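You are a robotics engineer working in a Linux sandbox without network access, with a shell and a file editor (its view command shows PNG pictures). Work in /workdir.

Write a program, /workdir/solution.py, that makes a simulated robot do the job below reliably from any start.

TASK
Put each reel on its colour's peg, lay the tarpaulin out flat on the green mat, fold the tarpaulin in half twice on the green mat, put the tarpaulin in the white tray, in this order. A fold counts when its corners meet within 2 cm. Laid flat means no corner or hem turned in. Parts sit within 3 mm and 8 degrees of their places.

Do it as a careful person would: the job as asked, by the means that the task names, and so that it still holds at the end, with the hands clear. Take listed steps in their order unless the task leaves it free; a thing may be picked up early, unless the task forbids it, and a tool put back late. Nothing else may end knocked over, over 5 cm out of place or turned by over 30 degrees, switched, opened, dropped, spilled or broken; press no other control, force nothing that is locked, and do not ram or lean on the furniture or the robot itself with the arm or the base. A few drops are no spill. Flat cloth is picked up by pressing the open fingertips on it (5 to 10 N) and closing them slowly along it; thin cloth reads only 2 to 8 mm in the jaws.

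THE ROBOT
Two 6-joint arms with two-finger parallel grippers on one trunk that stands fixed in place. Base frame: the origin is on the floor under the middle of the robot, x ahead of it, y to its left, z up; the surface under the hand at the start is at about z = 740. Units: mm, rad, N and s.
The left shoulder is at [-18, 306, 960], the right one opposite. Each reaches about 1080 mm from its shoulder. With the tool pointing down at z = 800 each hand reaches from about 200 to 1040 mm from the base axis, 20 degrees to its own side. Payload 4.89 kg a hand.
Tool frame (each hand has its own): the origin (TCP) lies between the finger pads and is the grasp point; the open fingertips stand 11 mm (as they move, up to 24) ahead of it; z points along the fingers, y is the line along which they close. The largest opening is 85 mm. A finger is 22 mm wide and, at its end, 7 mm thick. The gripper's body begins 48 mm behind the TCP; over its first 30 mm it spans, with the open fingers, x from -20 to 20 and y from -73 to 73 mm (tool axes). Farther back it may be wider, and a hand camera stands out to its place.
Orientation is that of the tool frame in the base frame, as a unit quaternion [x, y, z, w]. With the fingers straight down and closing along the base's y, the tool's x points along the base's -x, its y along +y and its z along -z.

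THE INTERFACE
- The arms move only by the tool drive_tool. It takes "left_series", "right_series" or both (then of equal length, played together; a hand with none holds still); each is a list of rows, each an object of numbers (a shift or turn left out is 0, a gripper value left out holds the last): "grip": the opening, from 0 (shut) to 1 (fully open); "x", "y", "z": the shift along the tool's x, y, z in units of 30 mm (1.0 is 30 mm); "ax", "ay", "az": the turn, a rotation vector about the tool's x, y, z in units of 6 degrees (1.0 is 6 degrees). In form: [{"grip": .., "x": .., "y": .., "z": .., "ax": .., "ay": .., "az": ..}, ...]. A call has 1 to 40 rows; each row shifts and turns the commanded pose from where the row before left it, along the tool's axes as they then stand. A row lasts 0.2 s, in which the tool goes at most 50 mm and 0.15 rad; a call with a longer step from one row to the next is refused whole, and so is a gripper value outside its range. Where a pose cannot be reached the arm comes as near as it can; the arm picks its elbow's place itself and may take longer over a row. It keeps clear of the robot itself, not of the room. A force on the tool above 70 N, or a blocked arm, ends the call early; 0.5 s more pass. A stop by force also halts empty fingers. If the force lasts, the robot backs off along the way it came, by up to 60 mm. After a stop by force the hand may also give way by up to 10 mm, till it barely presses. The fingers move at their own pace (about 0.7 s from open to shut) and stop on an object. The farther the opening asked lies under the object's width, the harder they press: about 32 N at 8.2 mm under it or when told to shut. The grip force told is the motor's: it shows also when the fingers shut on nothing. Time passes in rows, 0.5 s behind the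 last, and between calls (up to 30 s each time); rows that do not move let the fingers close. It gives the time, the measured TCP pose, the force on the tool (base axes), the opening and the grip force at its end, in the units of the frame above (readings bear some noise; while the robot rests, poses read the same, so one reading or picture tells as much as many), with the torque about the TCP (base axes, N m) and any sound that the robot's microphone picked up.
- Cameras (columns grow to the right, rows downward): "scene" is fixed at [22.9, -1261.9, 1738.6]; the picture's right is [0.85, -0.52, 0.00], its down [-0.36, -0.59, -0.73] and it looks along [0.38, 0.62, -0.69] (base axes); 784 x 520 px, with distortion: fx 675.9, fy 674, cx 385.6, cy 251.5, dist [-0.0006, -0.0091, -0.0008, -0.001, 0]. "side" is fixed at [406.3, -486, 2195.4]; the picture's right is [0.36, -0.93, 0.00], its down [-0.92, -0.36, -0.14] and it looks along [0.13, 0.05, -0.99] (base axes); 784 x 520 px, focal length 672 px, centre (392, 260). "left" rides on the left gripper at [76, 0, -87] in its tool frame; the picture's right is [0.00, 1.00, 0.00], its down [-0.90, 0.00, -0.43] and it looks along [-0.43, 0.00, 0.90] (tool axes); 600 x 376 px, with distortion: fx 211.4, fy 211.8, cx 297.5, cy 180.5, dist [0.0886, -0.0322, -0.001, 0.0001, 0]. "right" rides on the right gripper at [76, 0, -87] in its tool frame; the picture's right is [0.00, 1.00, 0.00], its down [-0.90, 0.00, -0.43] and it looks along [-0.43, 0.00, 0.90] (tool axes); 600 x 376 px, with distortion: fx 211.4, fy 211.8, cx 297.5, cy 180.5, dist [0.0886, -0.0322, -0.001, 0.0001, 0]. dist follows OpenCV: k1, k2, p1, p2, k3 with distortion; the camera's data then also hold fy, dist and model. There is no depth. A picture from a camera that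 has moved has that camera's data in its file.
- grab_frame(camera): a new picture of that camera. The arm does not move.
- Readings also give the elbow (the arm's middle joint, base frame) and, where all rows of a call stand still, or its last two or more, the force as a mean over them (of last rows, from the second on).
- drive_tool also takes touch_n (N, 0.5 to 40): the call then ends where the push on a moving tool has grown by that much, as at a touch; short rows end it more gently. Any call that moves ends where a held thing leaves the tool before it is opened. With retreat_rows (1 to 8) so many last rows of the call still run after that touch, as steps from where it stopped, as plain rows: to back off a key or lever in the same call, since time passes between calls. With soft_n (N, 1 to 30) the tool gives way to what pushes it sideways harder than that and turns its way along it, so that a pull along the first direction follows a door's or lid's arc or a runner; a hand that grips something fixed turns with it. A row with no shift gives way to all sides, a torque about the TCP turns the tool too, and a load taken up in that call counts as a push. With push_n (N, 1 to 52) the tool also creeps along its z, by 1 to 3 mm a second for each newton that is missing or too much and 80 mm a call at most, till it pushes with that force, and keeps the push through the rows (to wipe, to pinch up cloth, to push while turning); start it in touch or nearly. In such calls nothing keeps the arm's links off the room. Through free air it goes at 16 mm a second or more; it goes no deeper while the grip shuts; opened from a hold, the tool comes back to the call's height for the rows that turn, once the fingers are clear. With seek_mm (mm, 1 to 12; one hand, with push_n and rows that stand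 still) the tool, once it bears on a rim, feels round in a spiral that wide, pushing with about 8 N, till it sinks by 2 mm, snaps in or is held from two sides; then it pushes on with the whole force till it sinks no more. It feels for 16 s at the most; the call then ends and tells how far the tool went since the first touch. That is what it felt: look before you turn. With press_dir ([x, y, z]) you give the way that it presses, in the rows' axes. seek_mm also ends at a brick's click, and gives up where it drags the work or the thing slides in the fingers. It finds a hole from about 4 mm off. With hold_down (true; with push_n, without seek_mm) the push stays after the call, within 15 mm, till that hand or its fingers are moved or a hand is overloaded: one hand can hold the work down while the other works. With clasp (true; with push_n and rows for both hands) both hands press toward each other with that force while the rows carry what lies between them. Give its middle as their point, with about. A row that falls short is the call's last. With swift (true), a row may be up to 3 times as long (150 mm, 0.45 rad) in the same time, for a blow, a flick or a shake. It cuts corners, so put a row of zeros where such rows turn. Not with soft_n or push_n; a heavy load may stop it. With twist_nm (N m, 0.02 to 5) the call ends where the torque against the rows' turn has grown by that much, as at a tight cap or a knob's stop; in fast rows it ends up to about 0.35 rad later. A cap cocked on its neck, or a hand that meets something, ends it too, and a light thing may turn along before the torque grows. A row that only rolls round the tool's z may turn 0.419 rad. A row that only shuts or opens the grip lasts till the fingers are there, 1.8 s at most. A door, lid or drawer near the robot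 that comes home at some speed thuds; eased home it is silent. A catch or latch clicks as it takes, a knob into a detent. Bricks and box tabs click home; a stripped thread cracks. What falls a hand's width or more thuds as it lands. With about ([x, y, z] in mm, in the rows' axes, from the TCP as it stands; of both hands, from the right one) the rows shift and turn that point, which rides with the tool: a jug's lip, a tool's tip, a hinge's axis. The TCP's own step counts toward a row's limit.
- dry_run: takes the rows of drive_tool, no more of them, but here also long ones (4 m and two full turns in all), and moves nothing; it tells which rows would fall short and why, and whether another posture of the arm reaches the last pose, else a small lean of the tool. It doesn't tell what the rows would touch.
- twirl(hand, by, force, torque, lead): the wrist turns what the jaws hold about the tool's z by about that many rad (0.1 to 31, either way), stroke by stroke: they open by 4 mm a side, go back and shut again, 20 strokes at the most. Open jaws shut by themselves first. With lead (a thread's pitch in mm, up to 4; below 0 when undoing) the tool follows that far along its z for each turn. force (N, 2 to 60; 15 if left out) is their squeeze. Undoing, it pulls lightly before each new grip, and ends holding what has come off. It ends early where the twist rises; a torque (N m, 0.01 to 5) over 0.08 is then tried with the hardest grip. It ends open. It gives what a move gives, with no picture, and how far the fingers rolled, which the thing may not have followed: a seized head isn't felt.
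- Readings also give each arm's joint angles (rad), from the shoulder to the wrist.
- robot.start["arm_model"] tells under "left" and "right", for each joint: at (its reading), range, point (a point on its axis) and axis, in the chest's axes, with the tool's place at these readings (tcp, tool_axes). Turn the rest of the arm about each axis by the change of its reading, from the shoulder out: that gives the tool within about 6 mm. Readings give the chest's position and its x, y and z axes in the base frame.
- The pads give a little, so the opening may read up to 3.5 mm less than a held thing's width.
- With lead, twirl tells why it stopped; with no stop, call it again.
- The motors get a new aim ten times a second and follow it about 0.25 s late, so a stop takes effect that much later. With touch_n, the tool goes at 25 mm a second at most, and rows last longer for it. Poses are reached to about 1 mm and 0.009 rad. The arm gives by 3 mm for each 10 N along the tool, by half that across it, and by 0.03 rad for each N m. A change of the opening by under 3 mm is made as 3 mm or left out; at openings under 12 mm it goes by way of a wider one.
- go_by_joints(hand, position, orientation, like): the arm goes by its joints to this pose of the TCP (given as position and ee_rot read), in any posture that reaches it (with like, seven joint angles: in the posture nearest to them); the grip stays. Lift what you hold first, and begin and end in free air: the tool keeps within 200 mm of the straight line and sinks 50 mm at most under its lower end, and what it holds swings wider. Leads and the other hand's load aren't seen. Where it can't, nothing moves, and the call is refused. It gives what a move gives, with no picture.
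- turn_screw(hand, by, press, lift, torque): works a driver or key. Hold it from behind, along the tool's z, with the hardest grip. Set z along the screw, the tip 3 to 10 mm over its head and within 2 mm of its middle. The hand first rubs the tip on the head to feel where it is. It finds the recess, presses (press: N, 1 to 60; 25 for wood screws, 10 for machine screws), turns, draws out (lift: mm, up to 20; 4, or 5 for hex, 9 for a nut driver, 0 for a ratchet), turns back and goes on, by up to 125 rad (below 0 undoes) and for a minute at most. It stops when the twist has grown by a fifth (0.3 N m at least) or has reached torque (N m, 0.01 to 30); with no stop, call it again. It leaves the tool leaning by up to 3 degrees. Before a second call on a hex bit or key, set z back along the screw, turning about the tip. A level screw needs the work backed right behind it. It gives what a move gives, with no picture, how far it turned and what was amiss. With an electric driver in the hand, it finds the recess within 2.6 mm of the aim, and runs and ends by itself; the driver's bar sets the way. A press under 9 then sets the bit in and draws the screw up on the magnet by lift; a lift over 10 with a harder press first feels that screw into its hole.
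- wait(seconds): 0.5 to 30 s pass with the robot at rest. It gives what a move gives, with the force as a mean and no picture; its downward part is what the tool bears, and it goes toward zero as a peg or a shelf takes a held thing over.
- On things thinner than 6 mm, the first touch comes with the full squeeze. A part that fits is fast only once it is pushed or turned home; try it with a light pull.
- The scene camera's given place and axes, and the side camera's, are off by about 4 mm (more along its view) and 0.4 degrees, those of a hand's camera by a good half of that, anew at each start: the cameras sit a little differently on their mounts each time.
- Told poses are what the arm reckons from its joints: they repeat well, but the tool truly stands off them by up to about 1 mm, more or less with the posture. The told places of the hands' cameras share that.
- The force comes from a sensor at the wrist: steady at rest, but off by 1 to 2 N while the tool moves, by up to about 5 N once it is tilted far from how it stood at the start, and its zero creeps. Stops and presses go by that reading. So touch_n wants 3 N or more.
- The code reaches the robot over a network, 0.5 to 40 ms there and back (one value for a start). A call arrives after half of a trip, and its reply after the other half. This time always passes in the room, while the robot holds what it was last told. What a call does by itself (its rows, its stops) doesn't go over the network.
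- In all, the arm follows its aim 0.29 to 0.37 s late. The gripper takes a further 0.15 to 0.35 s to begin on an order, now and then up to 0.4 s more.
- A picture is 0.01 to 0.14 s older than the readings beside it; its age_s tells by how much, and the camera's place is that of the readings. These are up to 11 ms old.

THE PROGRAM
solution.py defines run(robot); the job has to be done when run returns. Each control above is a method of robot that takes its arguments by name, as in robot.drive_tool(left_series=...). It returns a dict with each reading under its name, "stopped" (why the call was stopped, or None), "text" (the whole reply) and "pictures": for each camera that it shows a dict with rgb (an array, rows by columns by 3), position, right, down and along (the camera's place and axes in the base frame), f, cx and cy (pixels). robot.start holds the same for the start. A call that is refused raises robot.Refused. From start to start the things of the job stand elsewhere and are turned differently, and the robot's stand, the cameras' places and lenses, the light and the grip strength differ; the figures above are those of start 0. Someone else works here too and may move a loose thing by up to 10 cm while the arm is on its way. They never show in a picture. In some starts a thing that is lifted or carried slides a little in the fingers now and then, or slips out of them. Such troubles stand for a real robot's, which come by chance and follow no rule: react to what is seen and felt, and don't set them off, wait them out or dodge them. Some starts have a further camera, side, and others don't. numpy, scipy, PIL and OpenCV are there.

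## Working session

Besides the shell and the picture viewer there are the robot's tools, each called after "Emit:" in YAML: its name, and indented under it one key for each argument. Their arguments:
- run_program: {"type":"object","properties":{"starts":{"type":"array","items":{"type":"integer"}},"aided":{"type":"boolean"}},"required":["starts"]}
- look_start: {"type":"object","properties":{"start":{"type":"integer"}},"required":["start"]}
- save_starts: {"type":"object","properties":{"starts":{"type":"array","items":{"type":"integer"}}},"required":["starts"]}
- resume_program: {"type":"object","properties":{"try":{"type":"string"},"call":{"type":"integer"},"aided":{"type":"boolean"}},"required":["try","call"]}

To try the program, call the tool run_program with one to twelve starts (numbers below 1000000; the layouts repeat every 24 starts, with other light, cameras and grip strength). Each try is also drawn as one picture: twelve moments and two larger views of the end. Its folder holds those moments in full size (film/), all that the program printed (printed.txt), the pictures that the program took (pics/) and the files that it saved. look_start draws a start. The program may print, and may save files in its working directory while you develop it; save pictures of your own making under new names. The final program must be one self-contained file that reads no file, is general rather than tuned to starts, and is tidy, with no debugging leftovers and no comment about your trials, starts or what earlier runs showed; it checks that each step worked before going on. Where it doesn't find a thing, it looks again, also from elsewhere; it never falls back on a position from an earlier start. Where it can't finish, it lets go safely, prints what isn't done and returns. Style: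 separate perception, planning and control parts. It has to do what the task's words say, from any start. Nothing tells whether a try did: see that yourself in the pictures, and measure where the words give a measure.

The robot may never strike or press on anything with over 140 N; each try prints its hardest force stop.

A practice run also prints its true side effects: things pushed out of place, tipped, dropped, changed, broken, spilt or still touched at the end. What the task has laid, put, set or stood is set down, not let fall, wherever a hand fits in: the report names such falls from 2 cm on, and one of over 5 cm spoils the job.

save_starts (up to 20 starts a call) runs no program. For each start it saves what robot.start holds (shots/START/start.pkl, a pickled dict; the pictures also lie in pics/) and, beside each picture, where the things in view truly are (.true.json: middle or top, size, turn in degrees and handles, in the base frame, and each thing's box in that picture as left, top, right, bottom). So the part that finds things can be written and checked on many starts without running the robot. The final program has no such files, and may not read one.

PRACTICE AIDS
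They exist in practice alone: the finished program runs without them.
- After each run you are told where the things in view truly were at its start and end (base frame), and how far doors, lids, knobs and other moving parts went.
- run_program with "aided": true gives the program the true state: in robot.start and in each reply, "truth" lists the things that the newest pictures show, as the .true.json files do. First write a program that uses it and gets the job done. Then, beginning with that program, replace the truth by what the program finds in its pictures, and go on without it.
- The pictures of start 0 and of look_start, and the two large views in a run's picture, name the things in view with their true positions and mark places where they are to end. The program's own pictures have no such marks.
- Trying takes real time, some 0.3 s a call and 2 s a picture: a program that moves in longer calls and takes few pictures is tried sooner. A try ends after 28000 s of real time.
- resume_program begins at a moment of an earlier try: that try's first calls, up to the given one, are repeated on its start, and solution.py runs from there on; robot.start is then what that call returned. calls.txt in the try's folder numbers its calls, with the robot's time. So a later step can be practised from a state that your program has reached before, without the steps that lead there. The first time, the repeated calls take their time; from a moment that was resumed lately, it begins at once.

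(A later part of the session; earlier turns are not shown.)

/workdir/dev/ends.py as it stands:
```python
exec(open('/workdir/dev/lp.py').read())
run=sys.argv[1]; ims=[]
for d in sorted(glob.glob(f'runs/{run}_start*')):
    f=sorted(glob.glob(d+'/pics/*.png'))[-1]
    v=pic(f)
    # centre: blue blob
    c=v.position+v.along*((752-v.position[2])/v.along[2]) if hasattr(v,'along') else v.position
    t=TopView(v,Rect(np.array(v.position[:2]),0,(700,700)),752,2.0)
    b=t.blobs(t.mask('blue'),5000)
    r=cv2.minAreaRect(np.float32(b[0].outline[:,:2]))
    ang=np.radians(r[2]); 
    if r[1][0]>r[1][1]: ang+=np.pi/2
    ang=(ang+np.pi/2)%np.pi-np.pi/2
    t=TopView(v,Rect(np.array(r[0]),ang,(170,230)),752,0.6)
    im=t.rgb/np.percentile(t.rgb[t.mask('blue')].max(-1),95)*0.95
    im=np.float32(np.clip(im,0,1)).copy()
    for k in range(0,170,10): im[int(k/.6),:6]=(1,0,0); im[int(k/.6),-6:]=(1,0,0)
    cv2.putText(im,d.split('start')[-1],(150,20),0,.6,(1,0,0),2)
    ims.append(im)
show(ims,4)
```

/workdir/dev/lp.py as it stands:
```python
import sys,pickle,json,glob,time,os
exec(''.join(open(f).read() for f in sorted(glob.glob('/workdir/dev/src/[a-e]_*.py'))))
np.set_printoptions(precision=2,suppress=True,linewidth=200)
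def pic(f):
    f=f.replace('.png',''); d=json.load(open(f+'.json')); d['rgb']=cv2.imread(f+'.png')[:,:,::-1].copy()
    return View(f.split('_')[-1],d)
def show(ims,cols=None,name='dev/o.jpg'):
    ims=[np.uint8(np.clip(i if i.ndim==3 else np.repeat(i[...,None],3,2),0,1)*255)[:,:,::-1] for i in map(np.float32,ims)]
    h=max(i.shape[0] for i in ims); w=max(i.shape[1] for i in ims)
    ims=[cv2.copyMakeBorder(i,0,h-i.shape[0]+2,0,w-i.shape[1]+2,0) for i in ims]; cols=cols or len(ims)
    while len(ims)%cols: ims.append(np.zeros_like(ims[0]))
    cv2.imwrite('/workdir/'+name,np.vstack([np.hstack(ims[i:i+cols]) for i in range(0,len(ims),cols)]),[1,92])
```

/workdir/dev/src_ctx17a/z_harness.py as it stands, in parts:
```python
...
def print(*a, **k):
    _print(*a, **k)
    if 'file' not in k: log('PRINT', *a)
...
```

Emit:
run_program:
  starts: [2436,2437,2438,2439,2440,2441,2442,2443,2444,2445,2446,2447]

```text
start 2436: the program ran to its end; ended at 333 s after 173 calls; force stops 0; side effects: none; picture: runs/077_start2436/film.png
truly, at the start (base frame, mm): red strap reel middle [735.0, 169.0, 755.0], turned 51.0 degrees; yellow strap reel middle [609.0, 237.0, 755.0], turned 33.0 degrees; green strap reel middle [682.0, 66.0, 755.0], turned -76.0 degrees; black strap reel middle [787.0, 250.0, 755.0], turned -178.0 degrees; tarpaulin middle [662.0, 552.0, 741.0], its own corners [[811.0, 699.0, 718.0], [475.0, 661.0, 724.0], [504.0, 394.0, 742.0], [860.0, 456.0, 742.0]], 100% lying open; green mat top [710.0, 240.0, 742.0], turned -90.0 degrees; white tray top [753.0, -95.0, 745.0], turned -90.0 degrees; white tray middle [715.0, -95.0, 758.0], turned -90.0 degrees; spare servo middle [632.0, -255.0, 750.0], turned -82.0 degrees; bearing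 packet middle [740.0, -255.0, 749.0], turned -96.0 degrees; spares box left front ear middle [625.0, -337.0, 741.0], turned to -0.0 degrees (shut 90.0, open 0.0); spares box left side middle [714.0, -337.0, 741.0], turned to -0.0 degrees (shut 90.0, open 0.0)
truly, at the end (base frame, mm): red strap reel middle [589.0, -21.0, 758.0], turned 51.0 degrees; yellow strap reel middle [589.0, -71.0, 758.0], turned 34.0 degrees; green strap reel middle [589.0, -120.0, 758.0], turned -76.0 degrees; black strap reel middle [589.0, -168.0, 758.0], turned -177.0 degrees; tarpaulin middle [750.0, -98.0, 752.0], its own corners [[684.0, -11.0, 746.0], [698.0, -14.0, 746.0], [692.0, -14.0, 752.0], [695.0, -11.0, 749.0]], 26% lying open; green mat top [710.0, 240.0, 742.0], turned -90.0 degrees; white tray top [753.0, -95.0, 745.0], turned -90.0 degrees; spare servo middle [632.0, -255.0, 750.0], turned -82.0 degrees; spares box left front ear middle [625.0, -337.0, 741.0], turned to -0.0 degrees (shut 90.0, open 0.0); spares box inner wall middle [566.0, -450.0, 741.0], turned to -0.0 degrees (shut 90.0, open 0.0); spares box wall top middle [595.0, -450.0, 741.0], turned to -0.0 degrees (shut 90.0, open 0.0); spares box front wall middle [625.0, -450.0, 741.0], turned to -0.0 degrees (shut 90.0, open 0.0); spares box left side middle [714.0, -337.0, 741.0], turned to -0.0 degrees (shut 90.0, open 0.0); bearing packet middle [740.0, -255.0, 749.0], turned -96.0 degrees; spares box middle [714.0, -450.0, 741.0], turned -90.0 degrees; spares box right front ear middle [625.0, -563.0, 741.0], turned to -0.0 degrees (shut 90.0, open 0.0)
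truly, parts that move: spares box left front ear turns from 90 (shut) to 0 (open) degrees: -0 at the start, -0 to -0 on the way, -0 at the end; spares box left side turns from 90 (shut) to 0 (open) degrees: -0 at the start, -0 to -0 on the way, -0 at the end; spares box inner wall turns from 90 (shut) to 0 (open) degrees: -0 at the start, -0 to -0 on the way, -0 at the end; spares box wall top turns from 90 (shut) to 0 (open) degrees: -0 at the start, -0 to -0 on the way, -0 at the end; spares box front wall turns from 90 (shut) to 0 (open) degrees: -0 at the start, -0 to -0 on the way, -0 at the end; spares box left back ear turns from 90 (shut) to 0 (open) degrees: 0 at the start, 0 to 0 on the way, 0 at the end; spares box left lid wing turns from 90 (shut) to 0 (open) degrees: 0 at the start, 0 to 0 on the way, 0 at the end; spares box right front ear turns from 90 (shut) to 0 (open) degrees: -0 at the start, -0 to -0 on the way, -0 at the end
Done.

start 2437: the program ran to its end; ended at 346 s after 183 calls; force stops 0; side effects: none; picture: runs/077_start2437/film.png
truly, at the start (base frame, mm): red strap reel middle [660.0, 205.0, 755.0], turned 90.0 degrees; yellow strap reel middle [652.0, 109.0, 755.0], turned -106.0 degrees; green strap reel middle [771.0, 179.0, 755.0], turned -19.0 degrees; black strap reel middle [606.0, 184.0, 755.0], turned 129.0 degrees; tarpaulin middle [683.0, 506.0, 741.0], its own corners [[875.0, 639.0, 739.0], [516.0, 649.0, 744.0], [497.0, 382.0, 744.0], [857.0, 369.0, 741.0]], 100% lying open; green mat top [660.0, 190.0, 742.0], turned -90.0 degrees; white tray top [703.0, -145.0, 745.0], turned -90.0 degrees; white tray middle [665.0, -145.0, 758.0], turned -90.0 degrees; spare servo middle [582.0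, -305.0, 750.0], turned -82.0 degrees; bearing packet middle [690.0, -305.0, 749.0], turned -96.0 degrees; spares box left side middle [664.0, -387.0, 741.0], turned to -0.0 degrees (shut 90.0, open 0.0); spares box left front ear middle [575.0, -387.0, 741.0], turned to -0.0 degrees (shut 90.0, open 0.0); spares box left back ear middle [752.0, -387.0, 741.0], turned to 0.0 degrees (shut 90.0, open 0.0); spares box left lid wing middle [842.0, -397.0, 741.0], turned to 0.0 degrees (shut 90.0, open 0.0)
truly, at the end (base frame, mm): red strap reel middle [540.0, -72.0, 758.0], turned 90.0 degrees; yellow strap reel middle [541.0, -121.0, 758.0], turned -106.0 degrees; green strap reel middle [541.0, -170.0, 758.0], turned -19.0 degrees; black strap reel middle [540.0, -218.0, 758.0], turned -125.0 degrees; tarpaulin middle [704.0, -145.0, 753.0], its own corners [[644.0, -57.0, 749.0], [646.0, -65.0, 749.0], [641.0, -62.0, 746.0], [653.0, -65.0, 746.0]], 24% lying open; green mat top [660.0, 190.0, 742.0], turned -90.0 degrees; white tray top [703.0, -145.0, 745.0], turned -90.0 degrees; spares box left front ear middle [575.0, -387.0, 741.0], turned to -0.0 degrees (shut 90.0, open 0.0); spares box inner wall middle [516.0, -500.0, 741.0], turned to -0.0 degrees (shut 90.0, open 0.0); spare servo middle [582.0, -305.0, 750.0], turned -82.0 degrees; spares box wall top middle [545.0, -500.0, 741.0], turned to -0.0 degrees (shut 90.0, open 0.0); spares box front wall middle [575.0, -500.0, 741.0], turned to -0.0 degrees (shut 90.0, open 0.0); spares box left side middle [664.0, -387.0, 741.0], turned to -0.0 degrees (shut 90.0, open 0.0); spares box middle [664.0, -500.0, 741.0], turned -90.0 degrees; bearing packet middle [690.0, -305.0, 749.0], turned -96.0 degrees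; spares box right front ear middle [575.0, -613.0, 741.0], turned to -0.0 degrees (shut 90.0, open 0.0)
truly, parts that move: spares box left side turns from 90 (shut) to 0 (open) degrees: -0 at the start, -0 to -0 on the way, -0 at the end; spares box left front ear turns from 90 (shut) to 0 (open) degrees: -0 at the start, -0 to -0 on the way, -0 at the end; spares box left back ear turns from 90 (shut) to 0 (open) degrees: 0 at the start, 0 to 0 on the way, 0 at the end; spares box left lid wing turns from 90 (shut) to 0 (open) degrees: 0 at the start, 0 to 0 on the way, 0 at the end; spares box inner wall turns from 90 (shut) to 0 (open) degrees: -0 at the start, -0 to -0 on the way, -0 at the end; spares box wall top turns from 90 (shut) to 0 (open) degrees: -0 at the start, -0 to -0 on the way, -0 at the end; spares box front wall turns from 90 (shut) to 0 (open) degrees: -0 at the start, -0 to -0 on the way, -0 at the end; spares box right front ear turns from 90 (shut) to 0 (open) degrees: -0 at the start, -0 to -0 on the way, -0 at the end
The black reel: the fingers missed it.
Done.

start 2438: the program ran to its end; ended at 385 s after 209 calls; force stops 0; side effects: none; picture: runs/077_start2438/film.png
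truly, at the start (base frame, mm): red strap reel middle [715.0, -22.0, 755.0], turned -157.0 degrees; yellow strap reel middle [448.0, 1.0, 755.0], turned 14.0 degrees; green strap reel middle [564.0, 137.0, 755.0], turned -129.0 degrees; black strap reel middle [570.0, 60.0, 755.0], turned -123.0 degrees; tarpaulin middle [517.0, 470.0, 741.0], its own corners [[692.0, 598.0, 719.0], [354.0, 599.0, 764.0], [335.0, 341.0, 741.0], [695.0, 341.0, 744.0]], 100% lying open; green mat top [560.0, 140.0, 742.0], turned -90.0 degrees; white tray top [603.0, -195.0, 745.0], turned -90.0 degrees; white tray middle [565.0, -195.0, 758.0], turned -90.0 degrees; bearing packet middle [590.0, -355.0, 749.0], turned -96.0 degrees; spare servo middle [482.0, -355.0, 750.0], turned -82.0 degrees; spares box left back ear middle [652.0, -437.0, 741.0], turned to 0.0 degrees (shut 90.0, open 0.0); spares box left side middle [564.0, -437.0, 741.0], turned to -0.0 degrees (shut 90.0, open 0.0)
truly, at the end (base frame, mm): red strap reel middle [440.0, -121.0, 758.0], turned -157.0 degrees; yellow strap reel middle [441.0, -170.0, 758.0], turned 14.0 degrees; green strap reel middle [440.0, -219.0, 758.0], turned -129.0 degrees; black strap reel middle [439.0, -268.0, 758.0], turned 134.0 degrees; tarpaulin middle [602.0, -193.0, 753.0], its own corners [[545.0, -106.0, 749.0], [546.0, -112.0, 748.0], [540.0, -112.0, 746.0], [554.0, -115.0, 746.0]], 24% lying open; green mat top [560.0, 140.0, 742.0], turned -90.0 degrees; white tray top [603.0, -195.0, 745.0], turned -90.0 degrees; spares box left front ear middle [475.0, -437.0, 741.0], turned to -0.0 degrees (shut 90.0, open 0.0); spare servo middle [482.0, -355.0, 750.0], turned -82.0 degrees; spares box front wall middle [475.0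, -550.0, 741.0], turned to -0.0 degrees (shut 90.0, open 0.0); spares box wall top middle [445.0, -550.0, 741.0], turned to -0.0 degrees (shut 90.0, open 0.0); spares box inner wall middle [416.0, -550.0, 741.0], turned to -0.0 degrees (shut 90.0, open 0.0); spares box left side middle [564.0, -437.0, 741.0], turned to -0.0 degrees (shut 90.0, open 0.0); spares box middle [564.0, -550.0, 741.0], turned -90.0 degrees; bearing packet middle [590.0, -355.0, 749.0], turned -96.0 degrees; spares box left back ear middle [652.0, -437.0, 741.0], turned to 0.0 degrees (shut 90.0, open 0.0)
truly, parts that move: spares box left back ear turns from 90 (shut) to 0 (open) degrees: 0 at the start, 0 to 0 on the way, 0 at the end; spares box left side turns from 90 (shut) to 0 (open) degrees: -0 at the start, -0 to -0 on the way, -0 at the end; spares box left front ear turns from 90 (shut) to 0 (open) degrees: -0 at the start, -0 to -0 on the way, -0 at the end; spares box inner wall turns from 90 (shut) to 0 (open) degrees: -0 at the start, -0 to -0 on the way, -0 at the end; spares box wall top turns from 90 (shut) to 0 (open) degrees: -0 at the start, -0 to -0 on the way, -0 at the end; spares box front wall turns from 90 (shut) to 0 (open) degrees: -0 at the start, -0 to -0 on the way, -0 at the end; spares box left lid wing turns from 90 (shut) to 0 (open) degrees: 0 at the start, 0 to 0 on the way, 0 at the end; spares box right front ear turns from 90 (shut) to 0 (open) degrees: -0 at the start, -0 to -0 on the way, -0 at the end
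The black reel: stopped in row 13 (left hand): the held thing left the tool; the commanded pose is now the measured one.
Done.

start 2439: the program ran to its end; ended at 327 s after 170 calls; force stops 0; side effects: none; picture: runs/077_start2439/film.png
truly, at the start (base frame, mm): red strap reel middle [836.0, 151.0, 755.0], turned -28.0 degrees; yellow strap reel middle [623.0, 167.0, 755.0], turned -74.0 degrees; green strap reel middle [830.0, 97.0, 755.0], turned 173.0 degrees; black strap reel middle [626.0, 89.0, 755.0], turned 114.0 degrees; tarpaulin middle [727.0, 562.0, 741.0], its own corners [[910.0, 693.0, 727.0], [557.0, 699.0, 739.0], [545.0, 437.0, 745.0], [905.0, 431.0, 741.0]], 100% lying open; green mat top [710.0, 240.0, 742.0], turned -90.0 degrees; white tray top [753.0, -95.0, 745.0], turned -90.0 degrees; white tray middle [715.0, -95.0, 758.0], turned -90.0 degrees; spare servo middle [632.0, -255.0, 750.0], turned -82.0 degrees; bearing packet middle [740.0, -255.0, 749.0], turned -96.0 degrees
truly, at the end (base frame, mm): red strap reel middle [590.0, -22.0, 758.0], turned -28.0 degrees; yellow strap reel middle [589.0, -70.0, 758.0], turned -74.0 degrees; green strap reel middle [590.0, -119.0, 758.0], turned 172.0 degrees; black strap reel middle [591.0, -168.0, 758.0], turned 113.0 degrees; tarpaulin middle [756.0, -93.0, 752.0], its own corners [[700.0, -3.0, 749.0], [700.0, -9.0, 748.0], [695.0, -10.0, 746.0], [707.0, -11.0, 746.0]], 25% lying open; green mat top [710.0, 240.0, 742.0], turned -90.0 degrees; white tray top [753.0, -95.0, 745.0], turned -90.0 degrees; spare servo middle [632.0, -255.0, 750.0], turned -82.0 degrees; spares box left front ear middle [625.0, -337.0, 741.0], turned to -0.0 degrees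 (shut 90.0, open 0.0); spares box inner wall middle [566.0, -450.0, 741.0], turned to -0.0 degrees (shut 90.0, open 0.0); spares box wall top middle [595.0, -450.0, 741.0], turned to -0.0 degrees (shut 90.0, open 0.0); spares box front wall middle [625.0, -450.0, 741.0], turned to -0.0 degrees (shut 90.0, open 0.0); spares box left side middle [714.0, -337.0, 741.0], turned to -0.0 degrees (shut 90.0, open 0.0); bearing packet middle [740.0, -255.0, 749.0], turned -96.0 degrees; white tray middle [715.0, -95.0, 758.0], turned -90.0 degrees
truly, parts that move: spares box left front ear turns from 90 (shut) to 0 (open) degrees: -0 at the start, -0 to -0 on the way, -0 at the end; spares box inner wall turns from 90 (shut) to 0 (open) degrees: -0 at the start, -0 to -0 on the way, -0 at the end; spares box left side turns from 90 (shut) to 0 (open) degrees: -0 at the start, -0 to -0 on the way, -0 at the end; spares box wall top turns from 90 (shut) to 0 (open) degrees: -0 at the start, -0 to -0 on the way, -0 at the end; spares box front wall turns from 90 (shut) to 0 (open) degrees: -0 at the start, -0 to -0 on the way, -0 at the end; spares box left back ear turns from 90 (shut) to 0 (open) degrees: 0 at the start, 0 to 0 on the way, 0 at the end; spares box left lid wing turns from 90 (shut) to 0 (open) degrees: 0 at the start, 0 to 0 on the way, 0 at the end; spares box right front ear turns from 90 (shut) to 0 (open) degrees: -0 at the start, -0 to -0 on the way, -0 at the end
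Done.

start 2440: the program ran to its end; ended at 315 s after 171 calls; force stops 0; side effects: none; picture: runs/077_start2440/film.png
truly, at the start (base frame, mm): red strap reel middle [829.0, 114.0, 755.0], turned 149.0 degrees; yellow strap reel middle [649.0, -10.0, 755.0], turned -109.0 degrees; green strap reel middle [747.0, -5.0, 755.0], turned 124.0 degrees; black strap reel middle [575.0, 95.0, 755.0], turned -16.0 degrees; tarpaulin middle [711.0, 473.0, 742.0], its own corners [[890.0, 599.0, 762.0], [541.0, 599.0, 761.0], [530.0, 343.0, 745.0], [891.0, 347.0, 743.0]], 99% lying open; green mat top [710.0, 140.0, 742.0], turned -90.0 degrees; white tray top [753.0, -195.0, 745.0], turned -90.0 degrees; white tray middle [715.0, -195.0, 758.0], turned -90.0 degrees; spare servo middle [632.0, -355.0, 750.0], turned -82.0 degrees; bearing packet middle [740.0, -355.0, 749.0], turned -96.0 degrees; spares box left front ear middle [625.0, -437.0, 741.0], turned to -0.0 degrees (shut 90.0, open 0.0); spares box left side middle [714.0, -437.0, 741.0], turned to -0.0 degrees (shut 90.0, open 0.0)
truly, at the end (base frame, mm): red strap reel middle [590.0, -122.0, 758.0], turned 150.0 degrees; yellow strap reel middle [590.0, -172.0, 758.0], turned -109.0 degrees; green strap reel middle [590.0, -221.0, 758.0], turned 125.0 degrees; black strap reel middle [589.0, -269.0, 758.0], turned 3.0 degrees; tarpaulin middle [749.0, -195.0, 752.0], its own corners [[693.0, -103.0, 748.0], [694.0, -110.0, 747.0], [689.0, -112.0, 746.0], [705.0, -114.0, 746.0]], 26% lying open; green mat top [710.0, 140.0, 742.0], turned -90.0 degrees; white tray top [753.0, -195.0, 745.0], turned -90.0 degrees; spare servo middle [632.0, -355.0, 750.0], turned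 -82.0 degrees; spares box left front ear middle [625.0, -437.0, 741.0], turned to -0.0 degrees (shut 90.0, open 0.0); spares box inner wall middle [566.0, -550.0, 741.0], turned to -0.0 degrees (shut 90.0, open 0.0); spares box wall top middle [595.0, -550.0, 741.0], turned to -0.0 degrees (shut 90.0, open 0.0); spares box front wall middle [625.0, -550.0, 741.0], turned to -0.0 degrees (shut 90.0, open 0.0); spares box left side middle [714.0, -437.0, 741.0], turned to -0.0 degrees (shut 90.0, open 0.0); bearing packet middle [740.0, -355.0, 749.0], turned -96.0 degrees; spares box middle [714.0, -550.0, 741.0], turned -90.0 degrees; white tray middle [715.0, -195.0, 758.0], turned -90.0 degrees
truly, parts that move: spares box left front ear turns from 90 (shut) to 0 (open) degrees: -0 at the start, -0 to -0 on the way, -0 at the end; spares box left side turns from 90 (shut) to 0 (open) degrees: -0 at the start, -0 to -0 on the way, -0 at the end; spares box inner wall turns from 90 (shut) to 0 (open) degrees: -0 at the start, -0 to -0 on the way, -0 at the end; spares box wall top turns from 90 (shut) to 0 (open) degrees: -0 at the start, -0 to -0 on the way, -0 at the end; spares box front wall turns from 90 (shut) to 0 (open) degrees: -0 at the start, -0 to -0 on the way, -0 at the end; spares box left back ear turns from 90 (shut) to 0 (open) degrees: 0 at the start, 0 to 0 on the way, 0 at the end; spares box left lid wing turns from 90 (shut) to 0 (open) degrees: 0 at the start, 0 to 0 on the way, 0 at the end; spares box right front ear turns from 90 (shut) to 0 (open) degrees: -0 at the start, -0 to -0 on the way, -0 at the end
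Done.

start 2441: the program ran to its end; ended at 317 s after 173 calls; force stops 0; side effects: none; picture: runs/077_start2441/film.png
truly, at the start (base frame, mm): red strap reel middle [600.0, 162.0, 755.0], turned 170.0 degrees; yellow strap reel middle [698.0, 241.0, 755.0], turned 16.0 degrees; green strap reel middle [717.0, 327.0, 755.0], turned 137.0 degrees; black strap reel middle [621.0, 108.0, 755.0], turned 75.0 degrees; tarpaulin middle [681.0, 608.0, 741.0], its own corners [[861.0, 749.0, 755.0], [505.0, 743.0, 737.0], [503.0, 473.0, 744.0], [863.0, 484.0, 741.0]], 100% lying open; green mat top [660.0, 290.0, 742.0], turned -90.0 degrees; white tray top [703.0, -45.0, 745.0], turned -90.0 degrees; white tray middle [665.0, -45.0, 758.0], turned -90.0 degrees; spare servo middle [582.0, -205.0, 750.0], turned -82.0 degrees; bearing packet middle [690.0, -205.0, 749.0], turned -96.0 degrees; spares box left front ear middle [575.0, -287.0, 741.0], turned to -0.0 degrees (shut 90.0, open 0.0); spares box left side middle [664.0, -287.0, 741.0], turned to -0.0 degrees (shut 90.0, open 0.0); spares box left back ear middle [752.0, -287.0, 741.0], turned to 0.0 degrees (shut 90.0, open 0.0); spares box wall top middle [545.0, -400.0, 741.0], turned to -0.0 degrees (shut 90.0, open 0.0); spares box front wall middle [575.0, -400.0, 741.0], turned to -0.0 degrees (shut 90.0, open 0.0); spares box inner wall middle [516.0, -400.0, 741.0], turned to -0.0 degrees (shut 90.0, open 0.0)
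truly, at the end (base frame, mm): red strap reel middle [541.0, 27.0, 758.0], turned 169.0 degrees; yellow strap reel middle [541.0, -20.0, 758.0], turned 15.0 degrees; green strap reel middle [541.0, -70.0, 758.0], turned 135.0 degrees; black strap reel middle [541.0, -119.0, 758.0], turned 75.0 degrees; tarpaulin middle [700.0, -46.0, 753.0], its own corners [[645.0, 43.0, 749.0], [644.0, 35.0, 749.0], [639.0, 36.0, 746.0], [654.0, 33.0, 746.0]], 24% lying open; green mat top [660.0, 290.0, 742.0], turned -90.0 degrees; white tray top [703.0, -45.0, 745.0], turned -90.0 degrees; spares box left front ear middle [575.0, -287.0, 741.0], turned to -0.0 degrees (shut 90.0, open 0.0); spare servo middle [582.0, -205.0, 750.0], turned -82.0 degrees; spares box inner wall middle [516.0, -400.0, 741.0], turned to -0.0 degrees (shut 90.0, open 0.0); spares box wall top middle [545.0, -400.0, 741.0], turned to -0.0 degrees (shut 90.0, open 0.0); spares box front wall middle [575.0, -400.0, 741.0], turned to -0.0 degrees (shut 90.0, open 0.0); spares box left side middle [664.0, -287.0, 741.0], turned to -0.0 degrees (shut 90.0, open 0.0); bearing packet middle [690.0, -205.0, 749.0], turned -96.0 degrees; spares box middle [664.0, -400.0, 741.0], turned -90.0 degrees; spares box right front ear middle [575.0, -513.0, 741.0], turned to -0.0 degrees (shut 90.0, open 0.0)
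truly, parts that move: spares box left front ear turns from 90 (shut) to 0 (open) degrees: -0 at the start, -0 to -0 on the way, -0 at the end; spares box left side turns from 90 (shut) to 0 (open) degrees: -0 at the start, -0 to -0 on the way, -0 at the end; spares box left back ear turns from 90 (shut) to 0 (open) degrees: 0 at the start, 0 to 0 on the way, 0 at the end; spares box wall top turns from 90 (shut) to 0 (open) degrees: -0 at the start, -0 to -0 on the way, -0 at the end; spares box front wall turns from 90 (shut) to 0 (open) degrees: -0 at the start, -0 to -0 on the way, -0 at the end; spares box inner wall turns from 90 (shut) to 0 (open) degrees: -0 at the start, -0 to -0 on the way, -0 at the end; spares box left lid wing turns from 90 (shut) to 0 (open) degrees: 0 at the start, 0 to 0 on the way, 0 at the end; spares box right side turns from 90 (shut) to 0 (open) degrees: -0 at the start, -0 to -0 on the way, -0 at the end
Done.

start 2442: the program ran to its end; ended at 330 s after 173 calls; force stops 0; side effects: none; picture: runs/077_start2442/film.png
truly, at the start (base frame, mm): red strap reel middle [677.0, 12.0, 755.0], turned -164.0 degrees; yellow strap reel middle [828.0, 93.0, 755.0], turned -38.0 degrees; green strap reel middle [839.0, -38.0, 755.0], turned -46.0 degrees; black strap reel middle [705.0, 187.0, 755.0], turned -73.0 degrees; tarpaulin middle [768.0, 454.0, 741.0], its own corners [[970.0, 568.0, 741.0], [627.0, 599.0, 763.0], [570.0, 350.0, 744.0], [927.0, 301.0, 741.0]], 100% lying open; green mat top [710.0, 140.0, 742.0], turned -90.0 degrees; white tray top [753.0, -195.0, 745.0], turned -90.0 degrees; white tray middle [715.0, -195.0, 758.0], turned -90.0 degrees; spare servo middle [633.0, -354.0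, 750.0], turned -82.0 degrees
truly, at the end (base frame, mm): red strap reel middle [590.0, -122.0, 758.0], turned -165.0 degrees; yellow strap reel middle [590.0, -171.0, 758.0], turned -38.0 degrees; green strap reel middle [589.0, -220.0, 758.0], turned -61.0 degrees; black strap reel middle [590.0, -267.0, 758.0], turned -83.0 degrees; tarpaulin middle [749.0, -194.0, 753.0], its own corners [[690.0, -107.0, 746.0], [691.0, -117.0, 749.0], [685.0, -115.0, 746.0], [698.0, -117.0, 746.0]], 24% lying open; green mat top [710.0, 140.0, 742.0], turned -90.0 degrees; white tray top [753.0, -195.0, 745.0], turned -90.0 degrees; spare servo middle [633.0, -354.0, 750.0], turned -82.0 degrees; spares box left front ear middle [625.0, -437.0, 741.0], turned to -0.0 degrees (shut 90.0, open 0.0); spares box inner wall middle [566.0, -550.0, 741.0], turned to -0.0 degrees (shut 90.0, open 0.0); spares box wall top middle [595.0, -550.0, 741.0], turned to -0.0 degrees (shut 90.0, open 0.0); spares box front wall middle [625.0, -550.0, 741.0], turned to -0.0 degrees (shut 90.0, open 0.0); spares box left side middle [714.0, -437.0, 741.0], turned to -0.0 degrees (shut 90.0, open 0.0); bearing packet middle [740.0, -355.0, 749.0], turned -96.0 degrees; white tray middle [715.0, -195.0, 758.0], turned -90.0 degrees; spares box middle [714.0, -550.0, 741.0], turned -90.0 degrees
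truly, parts that move: spares box left front ear turns from 90 (shut) to 0 (open) degrees: -0 at the start, -0 to -0 on the way, -0 at the end; spares box left side turns from 90 (shut) to 0 (open) degrees: -0 at the start, -0 to -0 on the way, -0 at the end; spares box inner wall turns from 90 (shut) to 0 (open) degrees: -0 at the start, -0 to -0 on the way, -0 at the end; spares box wall top turns from 90 (shut) to 0 (open) degrees: -0 at the start, -0 to -0 on the way, -0 at the end; spares box front wall turns from 90 (shut) to 0 (open) degrees: -0 at the start, -0 to -0 on the way, -0 at the end; spares box left back ear turns from 90 (shut) to 0 (open) degrees: 0 at the start, 0 to 0 on the way, 0 at the end; spares box left lid wing turns from 90 (shut) to 0 (open) degrees: 0 at the start, 0 to 0 on the way, 0 at the end; spares box right front ear turns from 90 (shut) to 0 (open) degrees: -0 at the start, -0 to -0 on the way, -0 at the end
Done.

start 2443: the program ran to its end; ended at 328 s after 171 calls; force stops 0; side effects: none; picture: runs/077_start2443/film.png
truly, at the start (base frame, mm): red strap reel middle [573.0, 73.0, 755.0], turned 102.0 degrees; yellow strap reel middle [522.0, 12.0, 755.0], turned -11.0 degrees; green strap reel middle [492.0, 238.0, 755.0], turned -25.0 degrees; black strap reel middle [655.0, 44.0, 755.0], turned -24.0 degrees; tarpaulin middle [563.0, 463.0, 741.0], its own corners [[750.0, 596.0, 731.0], [396.0, 599.0, 744.0], [381.0, 337.0, 745.0], [739.0, 331.0, 743.0]], 100% lying open; green mat top [560.0, 140.0, 742.0], turned -90.0 degrees; white tray top [603.0, -195.0, 745.0], turned -90.0 degrees; white tray middle [565.0, -195.0, 758.0], turned -90.0 degrees; bearing packet middle [590.0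, -355.0, 749.0], turned -96.0 degrees; spare servo middle [482.0, -355.0, 750.0], turned -82.0 degrees
truly, at the end (base frame, mm): red strap reel middle [439.0, -122.0, 758.0], turned 103.0 degrees; yellow strap reel middle [439.0, -170.0, 758.0], turned -11.0 degrees; green strap reel middle [440.0, -220.0, 758.0], turned -24.0 degrees; black strap reel middle [439.0, -268.0, 758.0], turned -23.0 degrees; tarpaulin middle [597.0, -194.0, 752.0], its own corners [[540.0, -104.0, 751.0], [538.0, -114.0, 751.0], [534.0, -112.0, 749.0], [542.0, -116.0, 746.0]], 24% lying open; green mat top [560.0, 140.0, 742.0], turned -90.0 degrees; white tray top [603.0, -195.0, 745.0], turned -90.0 degrees; spares box left front ear middle [475.0, -437.0, 741.0], turned to -0.0 degrees (shut 90.0, open 0.0); spares box front wall middle [475.0, -550.0, 741.0], turned to -0.0 degrees (shut 90.0, open 0.0); spare servo middle [482.0, -355.0, 750.0], turned -82.0 degrees; spares box wall top middle [445.0, -550.0, 741.0], turned to -0.0 degrees (shut 90.0, open 0.0); spares box inner wall middle [416.0, -550.0, 741.0], turned to -0.0 degrees (shut 90.0, open 0.0); spares box left side middle [564.0, -437.0, 741.0], turned to -0.0 degrees (shut 90.0, open 0.0); spares box middle [564.0, -550.0, 741.0], turned -90.0 degrees; bearing packet middle [590.0, -355.0, 749.0], turned -96.0 degrees; spares box left back ear middle [652.0, -437.0, 741.0], turned to 0.0 degrees (shut 90.0, open 0.0)
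truly, parts that move: spares box left front ear turns from 90 (shut) to 0 (open) degrees: -0 at the start, -0 to -0 on the way, -0 at the end; spares box left side turns from 90 (shut) to 0 (open) degrees: -0 at the start, -0 to -0 on the way, -0 at the end; spares box inner wall turns from 90 (shut) to 0 (open) degrees: -0 at the start, -0 to -0 on the way, -0 at the end; spares box wall top turns from 90 (shut) to 0 (open) degrees: -0 at the start, -0 to -0 on the way, -0 at the end; spares box front wall turns from 90 (shut) to 0 (open) degrees: -0 at the start, -0 to -0 on the way, -0 at the end; spares box left back ear turns from 90 (shut) to 0 (open) degrees: 0 at the start, 0 to 0 on the way, 0 at the end; spares box left lid wing turns from 90 (shut) to 0 (open) degrees: 0 at the start, 0 to 0 on the way, 0 at the end; spares box right side turns from 90 (shut) to 0 (open) degrees: -0 at the start, -0 to -0 on the way, -0 at the end
Done.

start 2444: the program ran to its end; ended at 330 s after 170 calls; force stops 0; side effects: none; picture: runs/077_start2444/film.png
truly, at the start (base frame, mm): red strap reel middle [701.0, 168.0, 755.0], turned 59.0 degrees; yellow strap reel middle [672.0, 110.0, 755.0], turned 88.0 degrees; green strap reel middle [632.0, 25.0, 755.0], turned -102.0 degrees; black strap reel middle [768.0, 143.0, 755.0], turned 90.0 degrees; tarpaulin middle [707.0, 522.0, 741.0], its own corners [[892.0, 649.0, 748.0], [544.0, 646.0, 714.0], [522.0, 398.0, 744.0], [883.0, 390.0, 743.0]], 100% lying open; green mat top [710.0, 190.0, 742.0], turned -90.0 degrees; white tray top [753.0, -145.0, 745.0], turned -90.0 degrees; white tray middle [715.0, -145.0, 758.0], turned -90.0 degrees; spare servo middle [632.0, -305.0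, 750.0], turned -82.0 degrees; bearing packet middle [740.0, -305.0, 749.0], turned -96.0 degrees
truly, at the end (base frame, mm): red strap reel middle [590.0, -71.0, 758.0], turned 59.0 degrees; yellow strap reel middle [590.0, -120.0, 758.0], turned 88.0 degrees; green strap reel middle [590.0, -170.0, 758.0], turned -103.0 degrees; black strap reel middle [589.0, -219.0, 758.0], turned 75.0 degrees; tarpaulin middle [751.0, -149.0, 751.0], its own corners [[690.0, -58.0, 753.0], [691.0, -63.0, 751.0], [688.0, -65.0, 749.0], [688.0, -69.0, 746.0]], 26% lying open; green mat top [710.0, 190.0, 742.0], turned -90.0 degrees; white tray top [753.0, -145.0, 745.0], turned -90.0 degrees; spare servo middle [632.0, -305.0, 750.0], turned -82.0 degrees; spares box left front ear middle [625.0, -387.0, 741.0], turned to -0.0 degrees (shut 90.0, open 0.0); spares box inner wall middle [566.0, -500.0, 741.0], turned to -0.0 degrees (shut 90.0, open 0.0); spares box wall top middle [595.0, -500.0, 741.0], turned to -0.0 degrees (shut 90.0, open 0.0); spares box front wall middle [625.0, -500.0, 741.0], turned to -0.0 degrees (shut 90.0, open 0.0); spares box left side middle [714.0, -387.0, 741.0], turned to -0.0 degrees (shut 90.0, open 0.0); bearing packet middle [740.0, -305.0, 749.0], turned -96.0 degrees; spares box middle [714.0, -500.0, 741.0], turned -90.0 degrees; spares box right front ear middle [625.0, -613.0, 741.0], turned to -0.0 degrees (shut 90.0, open 0.0)
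truly, parts that move: spares box left front ear turns from 90 (shut) to 0 (open) degrees: -0 at the start, -0 to -0 on the way, -0 at the end; spares box left side turns from 90 (shut) to 0 (open) degrees: -0 at the start, -0 to -0 on the way, -0 at the end; spares box inner wall turns from 90 (shut) to 0 (open) degrees: -0 at the start, -0 to -0 on the way, -0 at the end; spares box wall top turns from 90 (shut) to 0 (open) degrees: -0 at the start, -0 to -0 on the way, -0 at the end; spares box front wall turns from 90 (shut) to 0 (open) degrees: -0 at the start, -0 to -0 on the way, -0 at the end; spares box left back ear turns from 90 (shut) to 0 (open) degrees: 0 at the start, 0 to 0 on the way, 0 at the end; spares box left lid wing turns from 90 (shut) to 0 (open) degrees: 0 at the start, 0 to 0 on the way, 0 at the end; spares box right front ear turns from 90 (shut) to 0 (open) degrees: -0 at the start, -0 to -0 on the way, -0 at the end
Done.

start 2445: the program ran to its end; ended at 321 s after 170 calls; force stops 0; side effects: none; picture: runs/077_start2445/film.png
truly, at the start (base frame, mm): red strap reel middle [685.0, 157.0, 755.0], turned 100.0 degrees; yellow strap reel middle [770.0, 88.0, 755.0], turned 55.0 degrees; green strap reel middle [631.0, 41.0, 755.0], turned 151.0 degrees; black strap reel middle [597.0, 253.0, 755.0], turned -154.0 degrees; tarpaulin middle [658.0, 505.0, 741.0], its own corners [[846.0, 643.0, 735.0], [486.0, 645.0, 735.0], [476.0, 376.0, 735.0], [836.0, 374.0, 743.0]], 100% lying open; green mat top [710.0, 190.0, 742.0], turned -90.0 degrees; white tray top [753.0, -145.0, 745.0], turned -90.0 degrees; white tray middle [715.0, -145.0, 758.0], turned -90.0 degrees; spare servo middle [632.0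, -305.0, 750.0], turned -82.0 degrees; bearing packet middle [740.0, -305.0, 749.0], turned -96.0 degrees
truly, at the end (base frame, mm): red strap reel middle [590.0, -72.0, 758.0], turned 101.0 degrees; yellow strap reel middle [590.0, -121.0, 758.0], turned 55.0 degrees; green strap reel middle [590.0, -170.0, 758.0], turned 151.0 degrees; black strap reel middle [590.0, -219.0, 758.0], turned -154.0 degrees; tarpaulin middle [754.0, -144.0, 753.0], its own corners [[698.0, -55.0, 750.0], [698.0, -62.0, 749.0], [693.0, -59.0, 746.0], [706.0, -64.0, 746.0]], 24% lying open; green mat top [710.0, 190.0, 742.0], turned -90.0 degrees; white tray top [753.0, -145.0, 745.0], turned -90.0 degrees; spare servo middle [632.0, -305.0, 750.0], turned -82.0 degrees; spares box left front ear middle [625.0, -387.0, 741.0], turned to -0.0 degrees (shut 90.0, open 0.0); spares box inner wall middle [566.0, -500.0, 741.0], turned to -0.0 degrees (shut 90.0, open 0.0); spares box wall top middle [595.0, -500.0, 741.0], turned to -0.0 degrees (shut 90.0, open 0.0); spares box front wall middle [625.0, -500.0, 741.0], turned to -0.0 degrees (shut 90.0, open 0.0); spares box left side middle [714.0, -387.0, 741.0], turned to -0.0 degrees (shut 90.0, open 0.0); bearing packet middle [740.0, -305.0, 749.0], turned -96.0 degrees; spares box middle [714.0, -500.0, 741.0], turned -90.0 degrees; spares box right front ear middle [625.0, -613.0, 741.0], turned to -0.0 degrees (shut 90.0, open 0.0)
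truly, parts that move: spares box left front ear turns from 90 (shut) to 0 (open) degrees: -0 at the start, -0 to -0 on the way, -0 at the end; spares box left side turns from 90 (shut) to 0 (open) degrees: -0 at the start, -0 to -0 on the way, -0 at the end; spares box inner wall turns from 90 (shut) to 0 (open) degrees: -0 at the start, -0 to -0 on the way, -0 at the end; spares box wall top turns from 90 (shut) to 0 (open) degrees: -0 at the start, -0 to -0 on the way, -0 at the end; spares box front wall turns from 90 (shut) to 0 (open) degrees: -0 at the start, -0 to -0 on the way, -0 at the end; spares box left back ear turns from 90 (shut) to 0 (open) degrees: 0 at the start, 0 to 0 on the way, 0 at the end; spares box left lid wing turns from 90 (shut) to 0 (open) degrees: 0 at the start, 0 to 0 on the way, 0 at the end; spares box right front ear turns from 90 (shut) to 0 (open) degrees: -0 at the start, -0 to -0 on the way, -0 at the end
Done.

start 2446: the program ran to its end; ended at 327 s after 175 calls; force stops 0; side effects: none; picture: runs/077_start2446/film.png
truly, at the start (base frame, mm): red strap reel middle [743.0, 178.0, 755.0], turned 76.0 degrees; yellow strap reel middle [728.0, 97.0, 755.0], turned 140.0 degrees; green strap reel middle [783.0, 64.0, 755.0], turned -169.0 degrees; black strap reel middle [654.0, 146.0, 755.0], turned 61.0 degrees; tarpaulin middle [685.0, 523.0, 741.0], its own corners [[866.0, 649.0, 760.0], [516.0, 649.0, 720.0], [506.0, 390.0, 746.0], [864.0, 396.0, 741.0]], 99% lying open; green mat top [660.0, 190.0, 742.0], turned -90.0 degrees; white tray top [703.0, -145.0, 745.0], turned -90.0 degrees; white tray middle [665.0, -145.0, 758.0], turned -90.0 degrees; spare servo middle [582.0,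 -305.0, 750.0], turned -82.0 degrees; bearing packet middle [690.0, -305.0, 749.0], turned -96.0 degrees; spares box left front ear middle [575.0, -387.0, 741.0], turned to -0.0 degrees (shut 90.0, open 0.0); spares box left side middle [664.0, -387.0, 741.0], turned to -0.0 degrees (shut 90.0, open 0.0)
truly, at the end (base frame, mm): red strap reel middle [540.0, -72.0, 758.0], turned 76.0 degrees; yellow strap reel middle [540.0, -120.0, 758.0], turned 139.0 degrees; green strap reel middle [540.0, -169.0, 758.0], turned 162.0 degrees; black strap reel middle [539.0, -218.0, 758.0], turned 61.0 degrees; tarpaulin middle [697.0, -144.0, 752.0], its own corners [[638.0, -57.0, 749.0], [640.0, -61.0, 748.0], [638.0, -58.0, 746.0], [650.0, -61.0, 747.0]], 26% lying open; green mat top [660.0, 190.0, 742.0], turned -90.0 degrees; white tray top [703.0, -145.0, 745.0], turned -90.0 degrees; spares box left front ear middle [575.0, -387.0, 741.0], turned to -0.0 degrees (shut 90.0, open 0.0); spares box inner wall middle [516.0, -500.0, 741.0], turned to -0.0 degrees (shut 90.0, open 0.0); spare servo middle [582.0, -305.0, 750.0], turned -82.0 degrees; spares box wall top middle [545.0, -500.0, 741.0], turned to -0.0 degrees (shut 90.0, open 0.0); spares box front wall middle [575.0, -500.0, 741.0], turned to -0.0 degrees (shut 90.0, open 0.0); spares box left side middle [664.0, -387.0, 741.0], turned to -0.0 degrees (shut 90.0, open 0.0); spares box middle [664.0, -500.0, 741.0], turned -90.0 degrees; bearing packet middle [690.0, -305.0, 749.0], turned -96.0 degrees; spares box right front ear middle [575.0, -613.0, 741.0], turned to -0.0 degrees (shut 90.0, open 0.0)
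truly, parts that move: spares box left front ear turns from 90 (shut) to 0 (open) degrees: -0 at the start, -0 to -0 on the way, -0 at the end; spares box left side turns from 90 (shut) to 0 (open) degrees: -0 at the start, -0 to -0 on the way, -0 at the end; spares box inner wall turns from 90 (shut) to 0 (open) degrees: -0 at the start, -0 to -0 on the way, -0 at the end; spares box wall top turns from 90 (shut) to 0 (open) degrees: -0 at the start, -0 to -0 on the way, -0 at the end; spares box front wall turns from 90 (shut) to 0 (open) degrees: -0 at the start, -0 to -0 on the way, -0 at the end; spares box left back ear turns from 90 (shut) to 0 (open) degrees: 0 at the start, 0 to 0 on the way, 0 at the end; spares box left lid wing turns from 90 (shut) to 0 (open) degrees: 0 at the start, 0 to 0 on the way, 0 at the end; spares box right front ear turns from 90 (shut) to 0 (open) degrees: -0 at the start, -0 to -0 on the way, -0 at the end
Done.

start 2447: the program ran to its end; ended at 328 s after 170 calls; force stops 0; side effects: none; picture: runs/077_start2447/film.png
truly, at the start (base frame, mm): red strap reel middle [778.0, 66.0, 755.0], turned -133.0 degrees; yellow strap reel middle [866.0, 92.0, 755.0], turned 13.0 degrees; green strap reel middle [810.0, 181.0, 755.0], turned 76.0 degrees; black strap reel middle [829.0, 263.0, 755.0], turned 41.0 degrees; tarpaulin middle [824.0, 571.0, 741.0], its own corners [[1013.0, 699.0, 754.0], [662.0, 697.0, 740.0], [637.0, 450.0, 744.0], [998.0, 434.0, 742.0]], 100% lying open; green mat top [810.0, 240.0, 742.0], turned -90.0 degrees; white tray top [853.0, -95.0, 745.0], turned -90.0 degrees; spare servo middle [732.0, -255.0, 750.0], turned -82.0 degrees; white tray middle [815.0,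 -95.0, 758.0], turned -90.0 degrees; spares box left front ear middle [725.0, -337.0, 741.0], turned to -0.0 degrees (shut 90.0, open 0.0); bearing packet middle [840.0, -255.0, 749.0], turned -96.0 degrees; spares box left side middle [814.0, -337.0, 741.0], turned to -0.0 degrees (shut 90.0, open 0.0); spares box inner wall middle [666.0, -450.0, 741.0], turned to -0.0 degrees (shut 90.0, open 0.0); spares box wall top middle [695.0, -450.0, 741.0], turned to -0.0 degrees (shut 90.0, open 0.0); spares box front wall middle [725.0, -450.0, 741.0], turned to -0.0 degrees (shut 90.0, open 0.0); spares box left back ear middle [902.0, -337.0, 741.0], turned to 0.0 degrees (shut 90.0, open 0.0)
truly, at the end (base frame, mm): red strap reel middle [690.0, -22.0, 758.0], turned -133.0 degrees; yellow strap reel middle [690.0, -71.0, 758.0], turned 14.0 degrees; green strap reel middle [690.0, -120.0, 758.0], turned 76.0 degrees; black strap reel middle [689.0, -169.0, 758.0], turned 42.0 degrees; tarpaulin middle [852.0, -96.0, 751.0], its own corners [[791.0, -8.0, 750.0], [793.0, -13.0, 748.0], [795.0, -9.0, 748.0], [805.0, -14.0, 746.0]], 25% lying open; green mat top [810.0, 240.0, 742.0], turned -90.0 degrees; white tray top [853.0, -95.0, 745.0], turned -90.0 degrees; spare servo middle [732.0, -255.0, 750.0], turned -82.0 degrees; spares box inner wall middle [666.0, -450.0, 741.0], turned to -0.0 degrees (shut 90.0, open 0.0); spares box left front ear middle [725.0, -337.0, 741.0], turned to -0.0 degrees (shut 90.0, open 0.0); spares box wall top middle [695.0, -450.0, 741.0], turned to -0.0 degrees (shut 90.0, open 0.0); spares box front wall middle [725.0, -450.0, 741.0], turned to -0.0 degrees (shut 90.0, open 0.0)
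truly, parts that move: spares box left front ear turns from 90 (shut) to 0 (open) degrees: -0 at the start, -0 to -0 on the way, -0 at the end; spares box left side turns from 90 (shut) to 0 (open) degrees: -0 at the start, -0 to -0 on the way, -0 at the end; spares box inner wall turns from 90 (shut) to 0 (open) degrees: -0 at the start, -0 to -0 on the way, -0 at the end; spares box wall top turns from 90 (shut) to 0 (open) degrees: -0 at the start, -0 to -0 on the way, -0 at the end; spares box front wall turns from 90 (shut) to 0 (open) degrees: -0 at the start, -0 to -0 on the way, -0 at the end; spares box left back ear turns from 90 (shut) to 0 (open) degrees: 0 at the start, 0 to 0 on the way, 0 at the end; spares box left lid wing turns from 90 (shut) to 0 (open) degrees: 0 at the start, 0 to 0 on the way, 0 at the end; spares box back wall turns from 90 (shut) to 0 (open) degrees: -0 at the start, -0 to -0 on the way, -0 at the end
Done.
```

```bash
cd /workdir && cat > dev/own.py <<'E'
import sys,numpy as np,itertools
for l in sys.stdin:
    if not l.strip(): continue
    k,c=l.split(' ',1); c=np.array(eval(c),float)
    print(k, round(max(np.linalg.norm(a-b) for a,b in itertools.combinations(c,2)),1))
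E
python3 dev/own.py <<'E'
2436 [[684,-11,746],[698,-14,746],[692,-14,752],[695,-11,749]]
2437 [[644,-57,749],[646,-65,749],[641,-62,746],[653,-65,746]]
2438 [[545,-106,749],[546,-112,748],[540,-112,746],[554,-115,746]]
2439 [[700,-3,749],[700,-9,748],[695,-10,746],[707,-11,746]]
2440 [[693,-103,748],[694,-110,747],[689,-112,746],[705,-114,746]]
2441 [[645,43,749],[644,35,749],[639,36,746],[654,33,746]]
2442 [[690,-107,746],[691,-117,749],[685,-115,746],[698,-117,746]]
2443 [[540,-104,751],[538,-114,751],[534,-112,749],[542,-116,746]]
2444 [[690,-58,753],[691,-63,751],[688,-65,749],[688,-69,746]]
2445 [[698,-55,750],[698,-62,749],[693,-59,746],[706,-64,746]]
2446 [[638,-57,749],[640,-61,748],[638,-58,746],[650,-61,747]]
2447 [[791,-8,750],[793,-13,748],[795,-9,748],[805,-14,746]]
E
python3 dev/ends.py 077
```

```text
2436 14.3
2437 12.4
2438 14.3
2439 12.0
2440 16.4
2441 15.3
2442 13.2
2443 13.2
2444 13.2
2445 13.9
2446 12.8
2447 15.7
```

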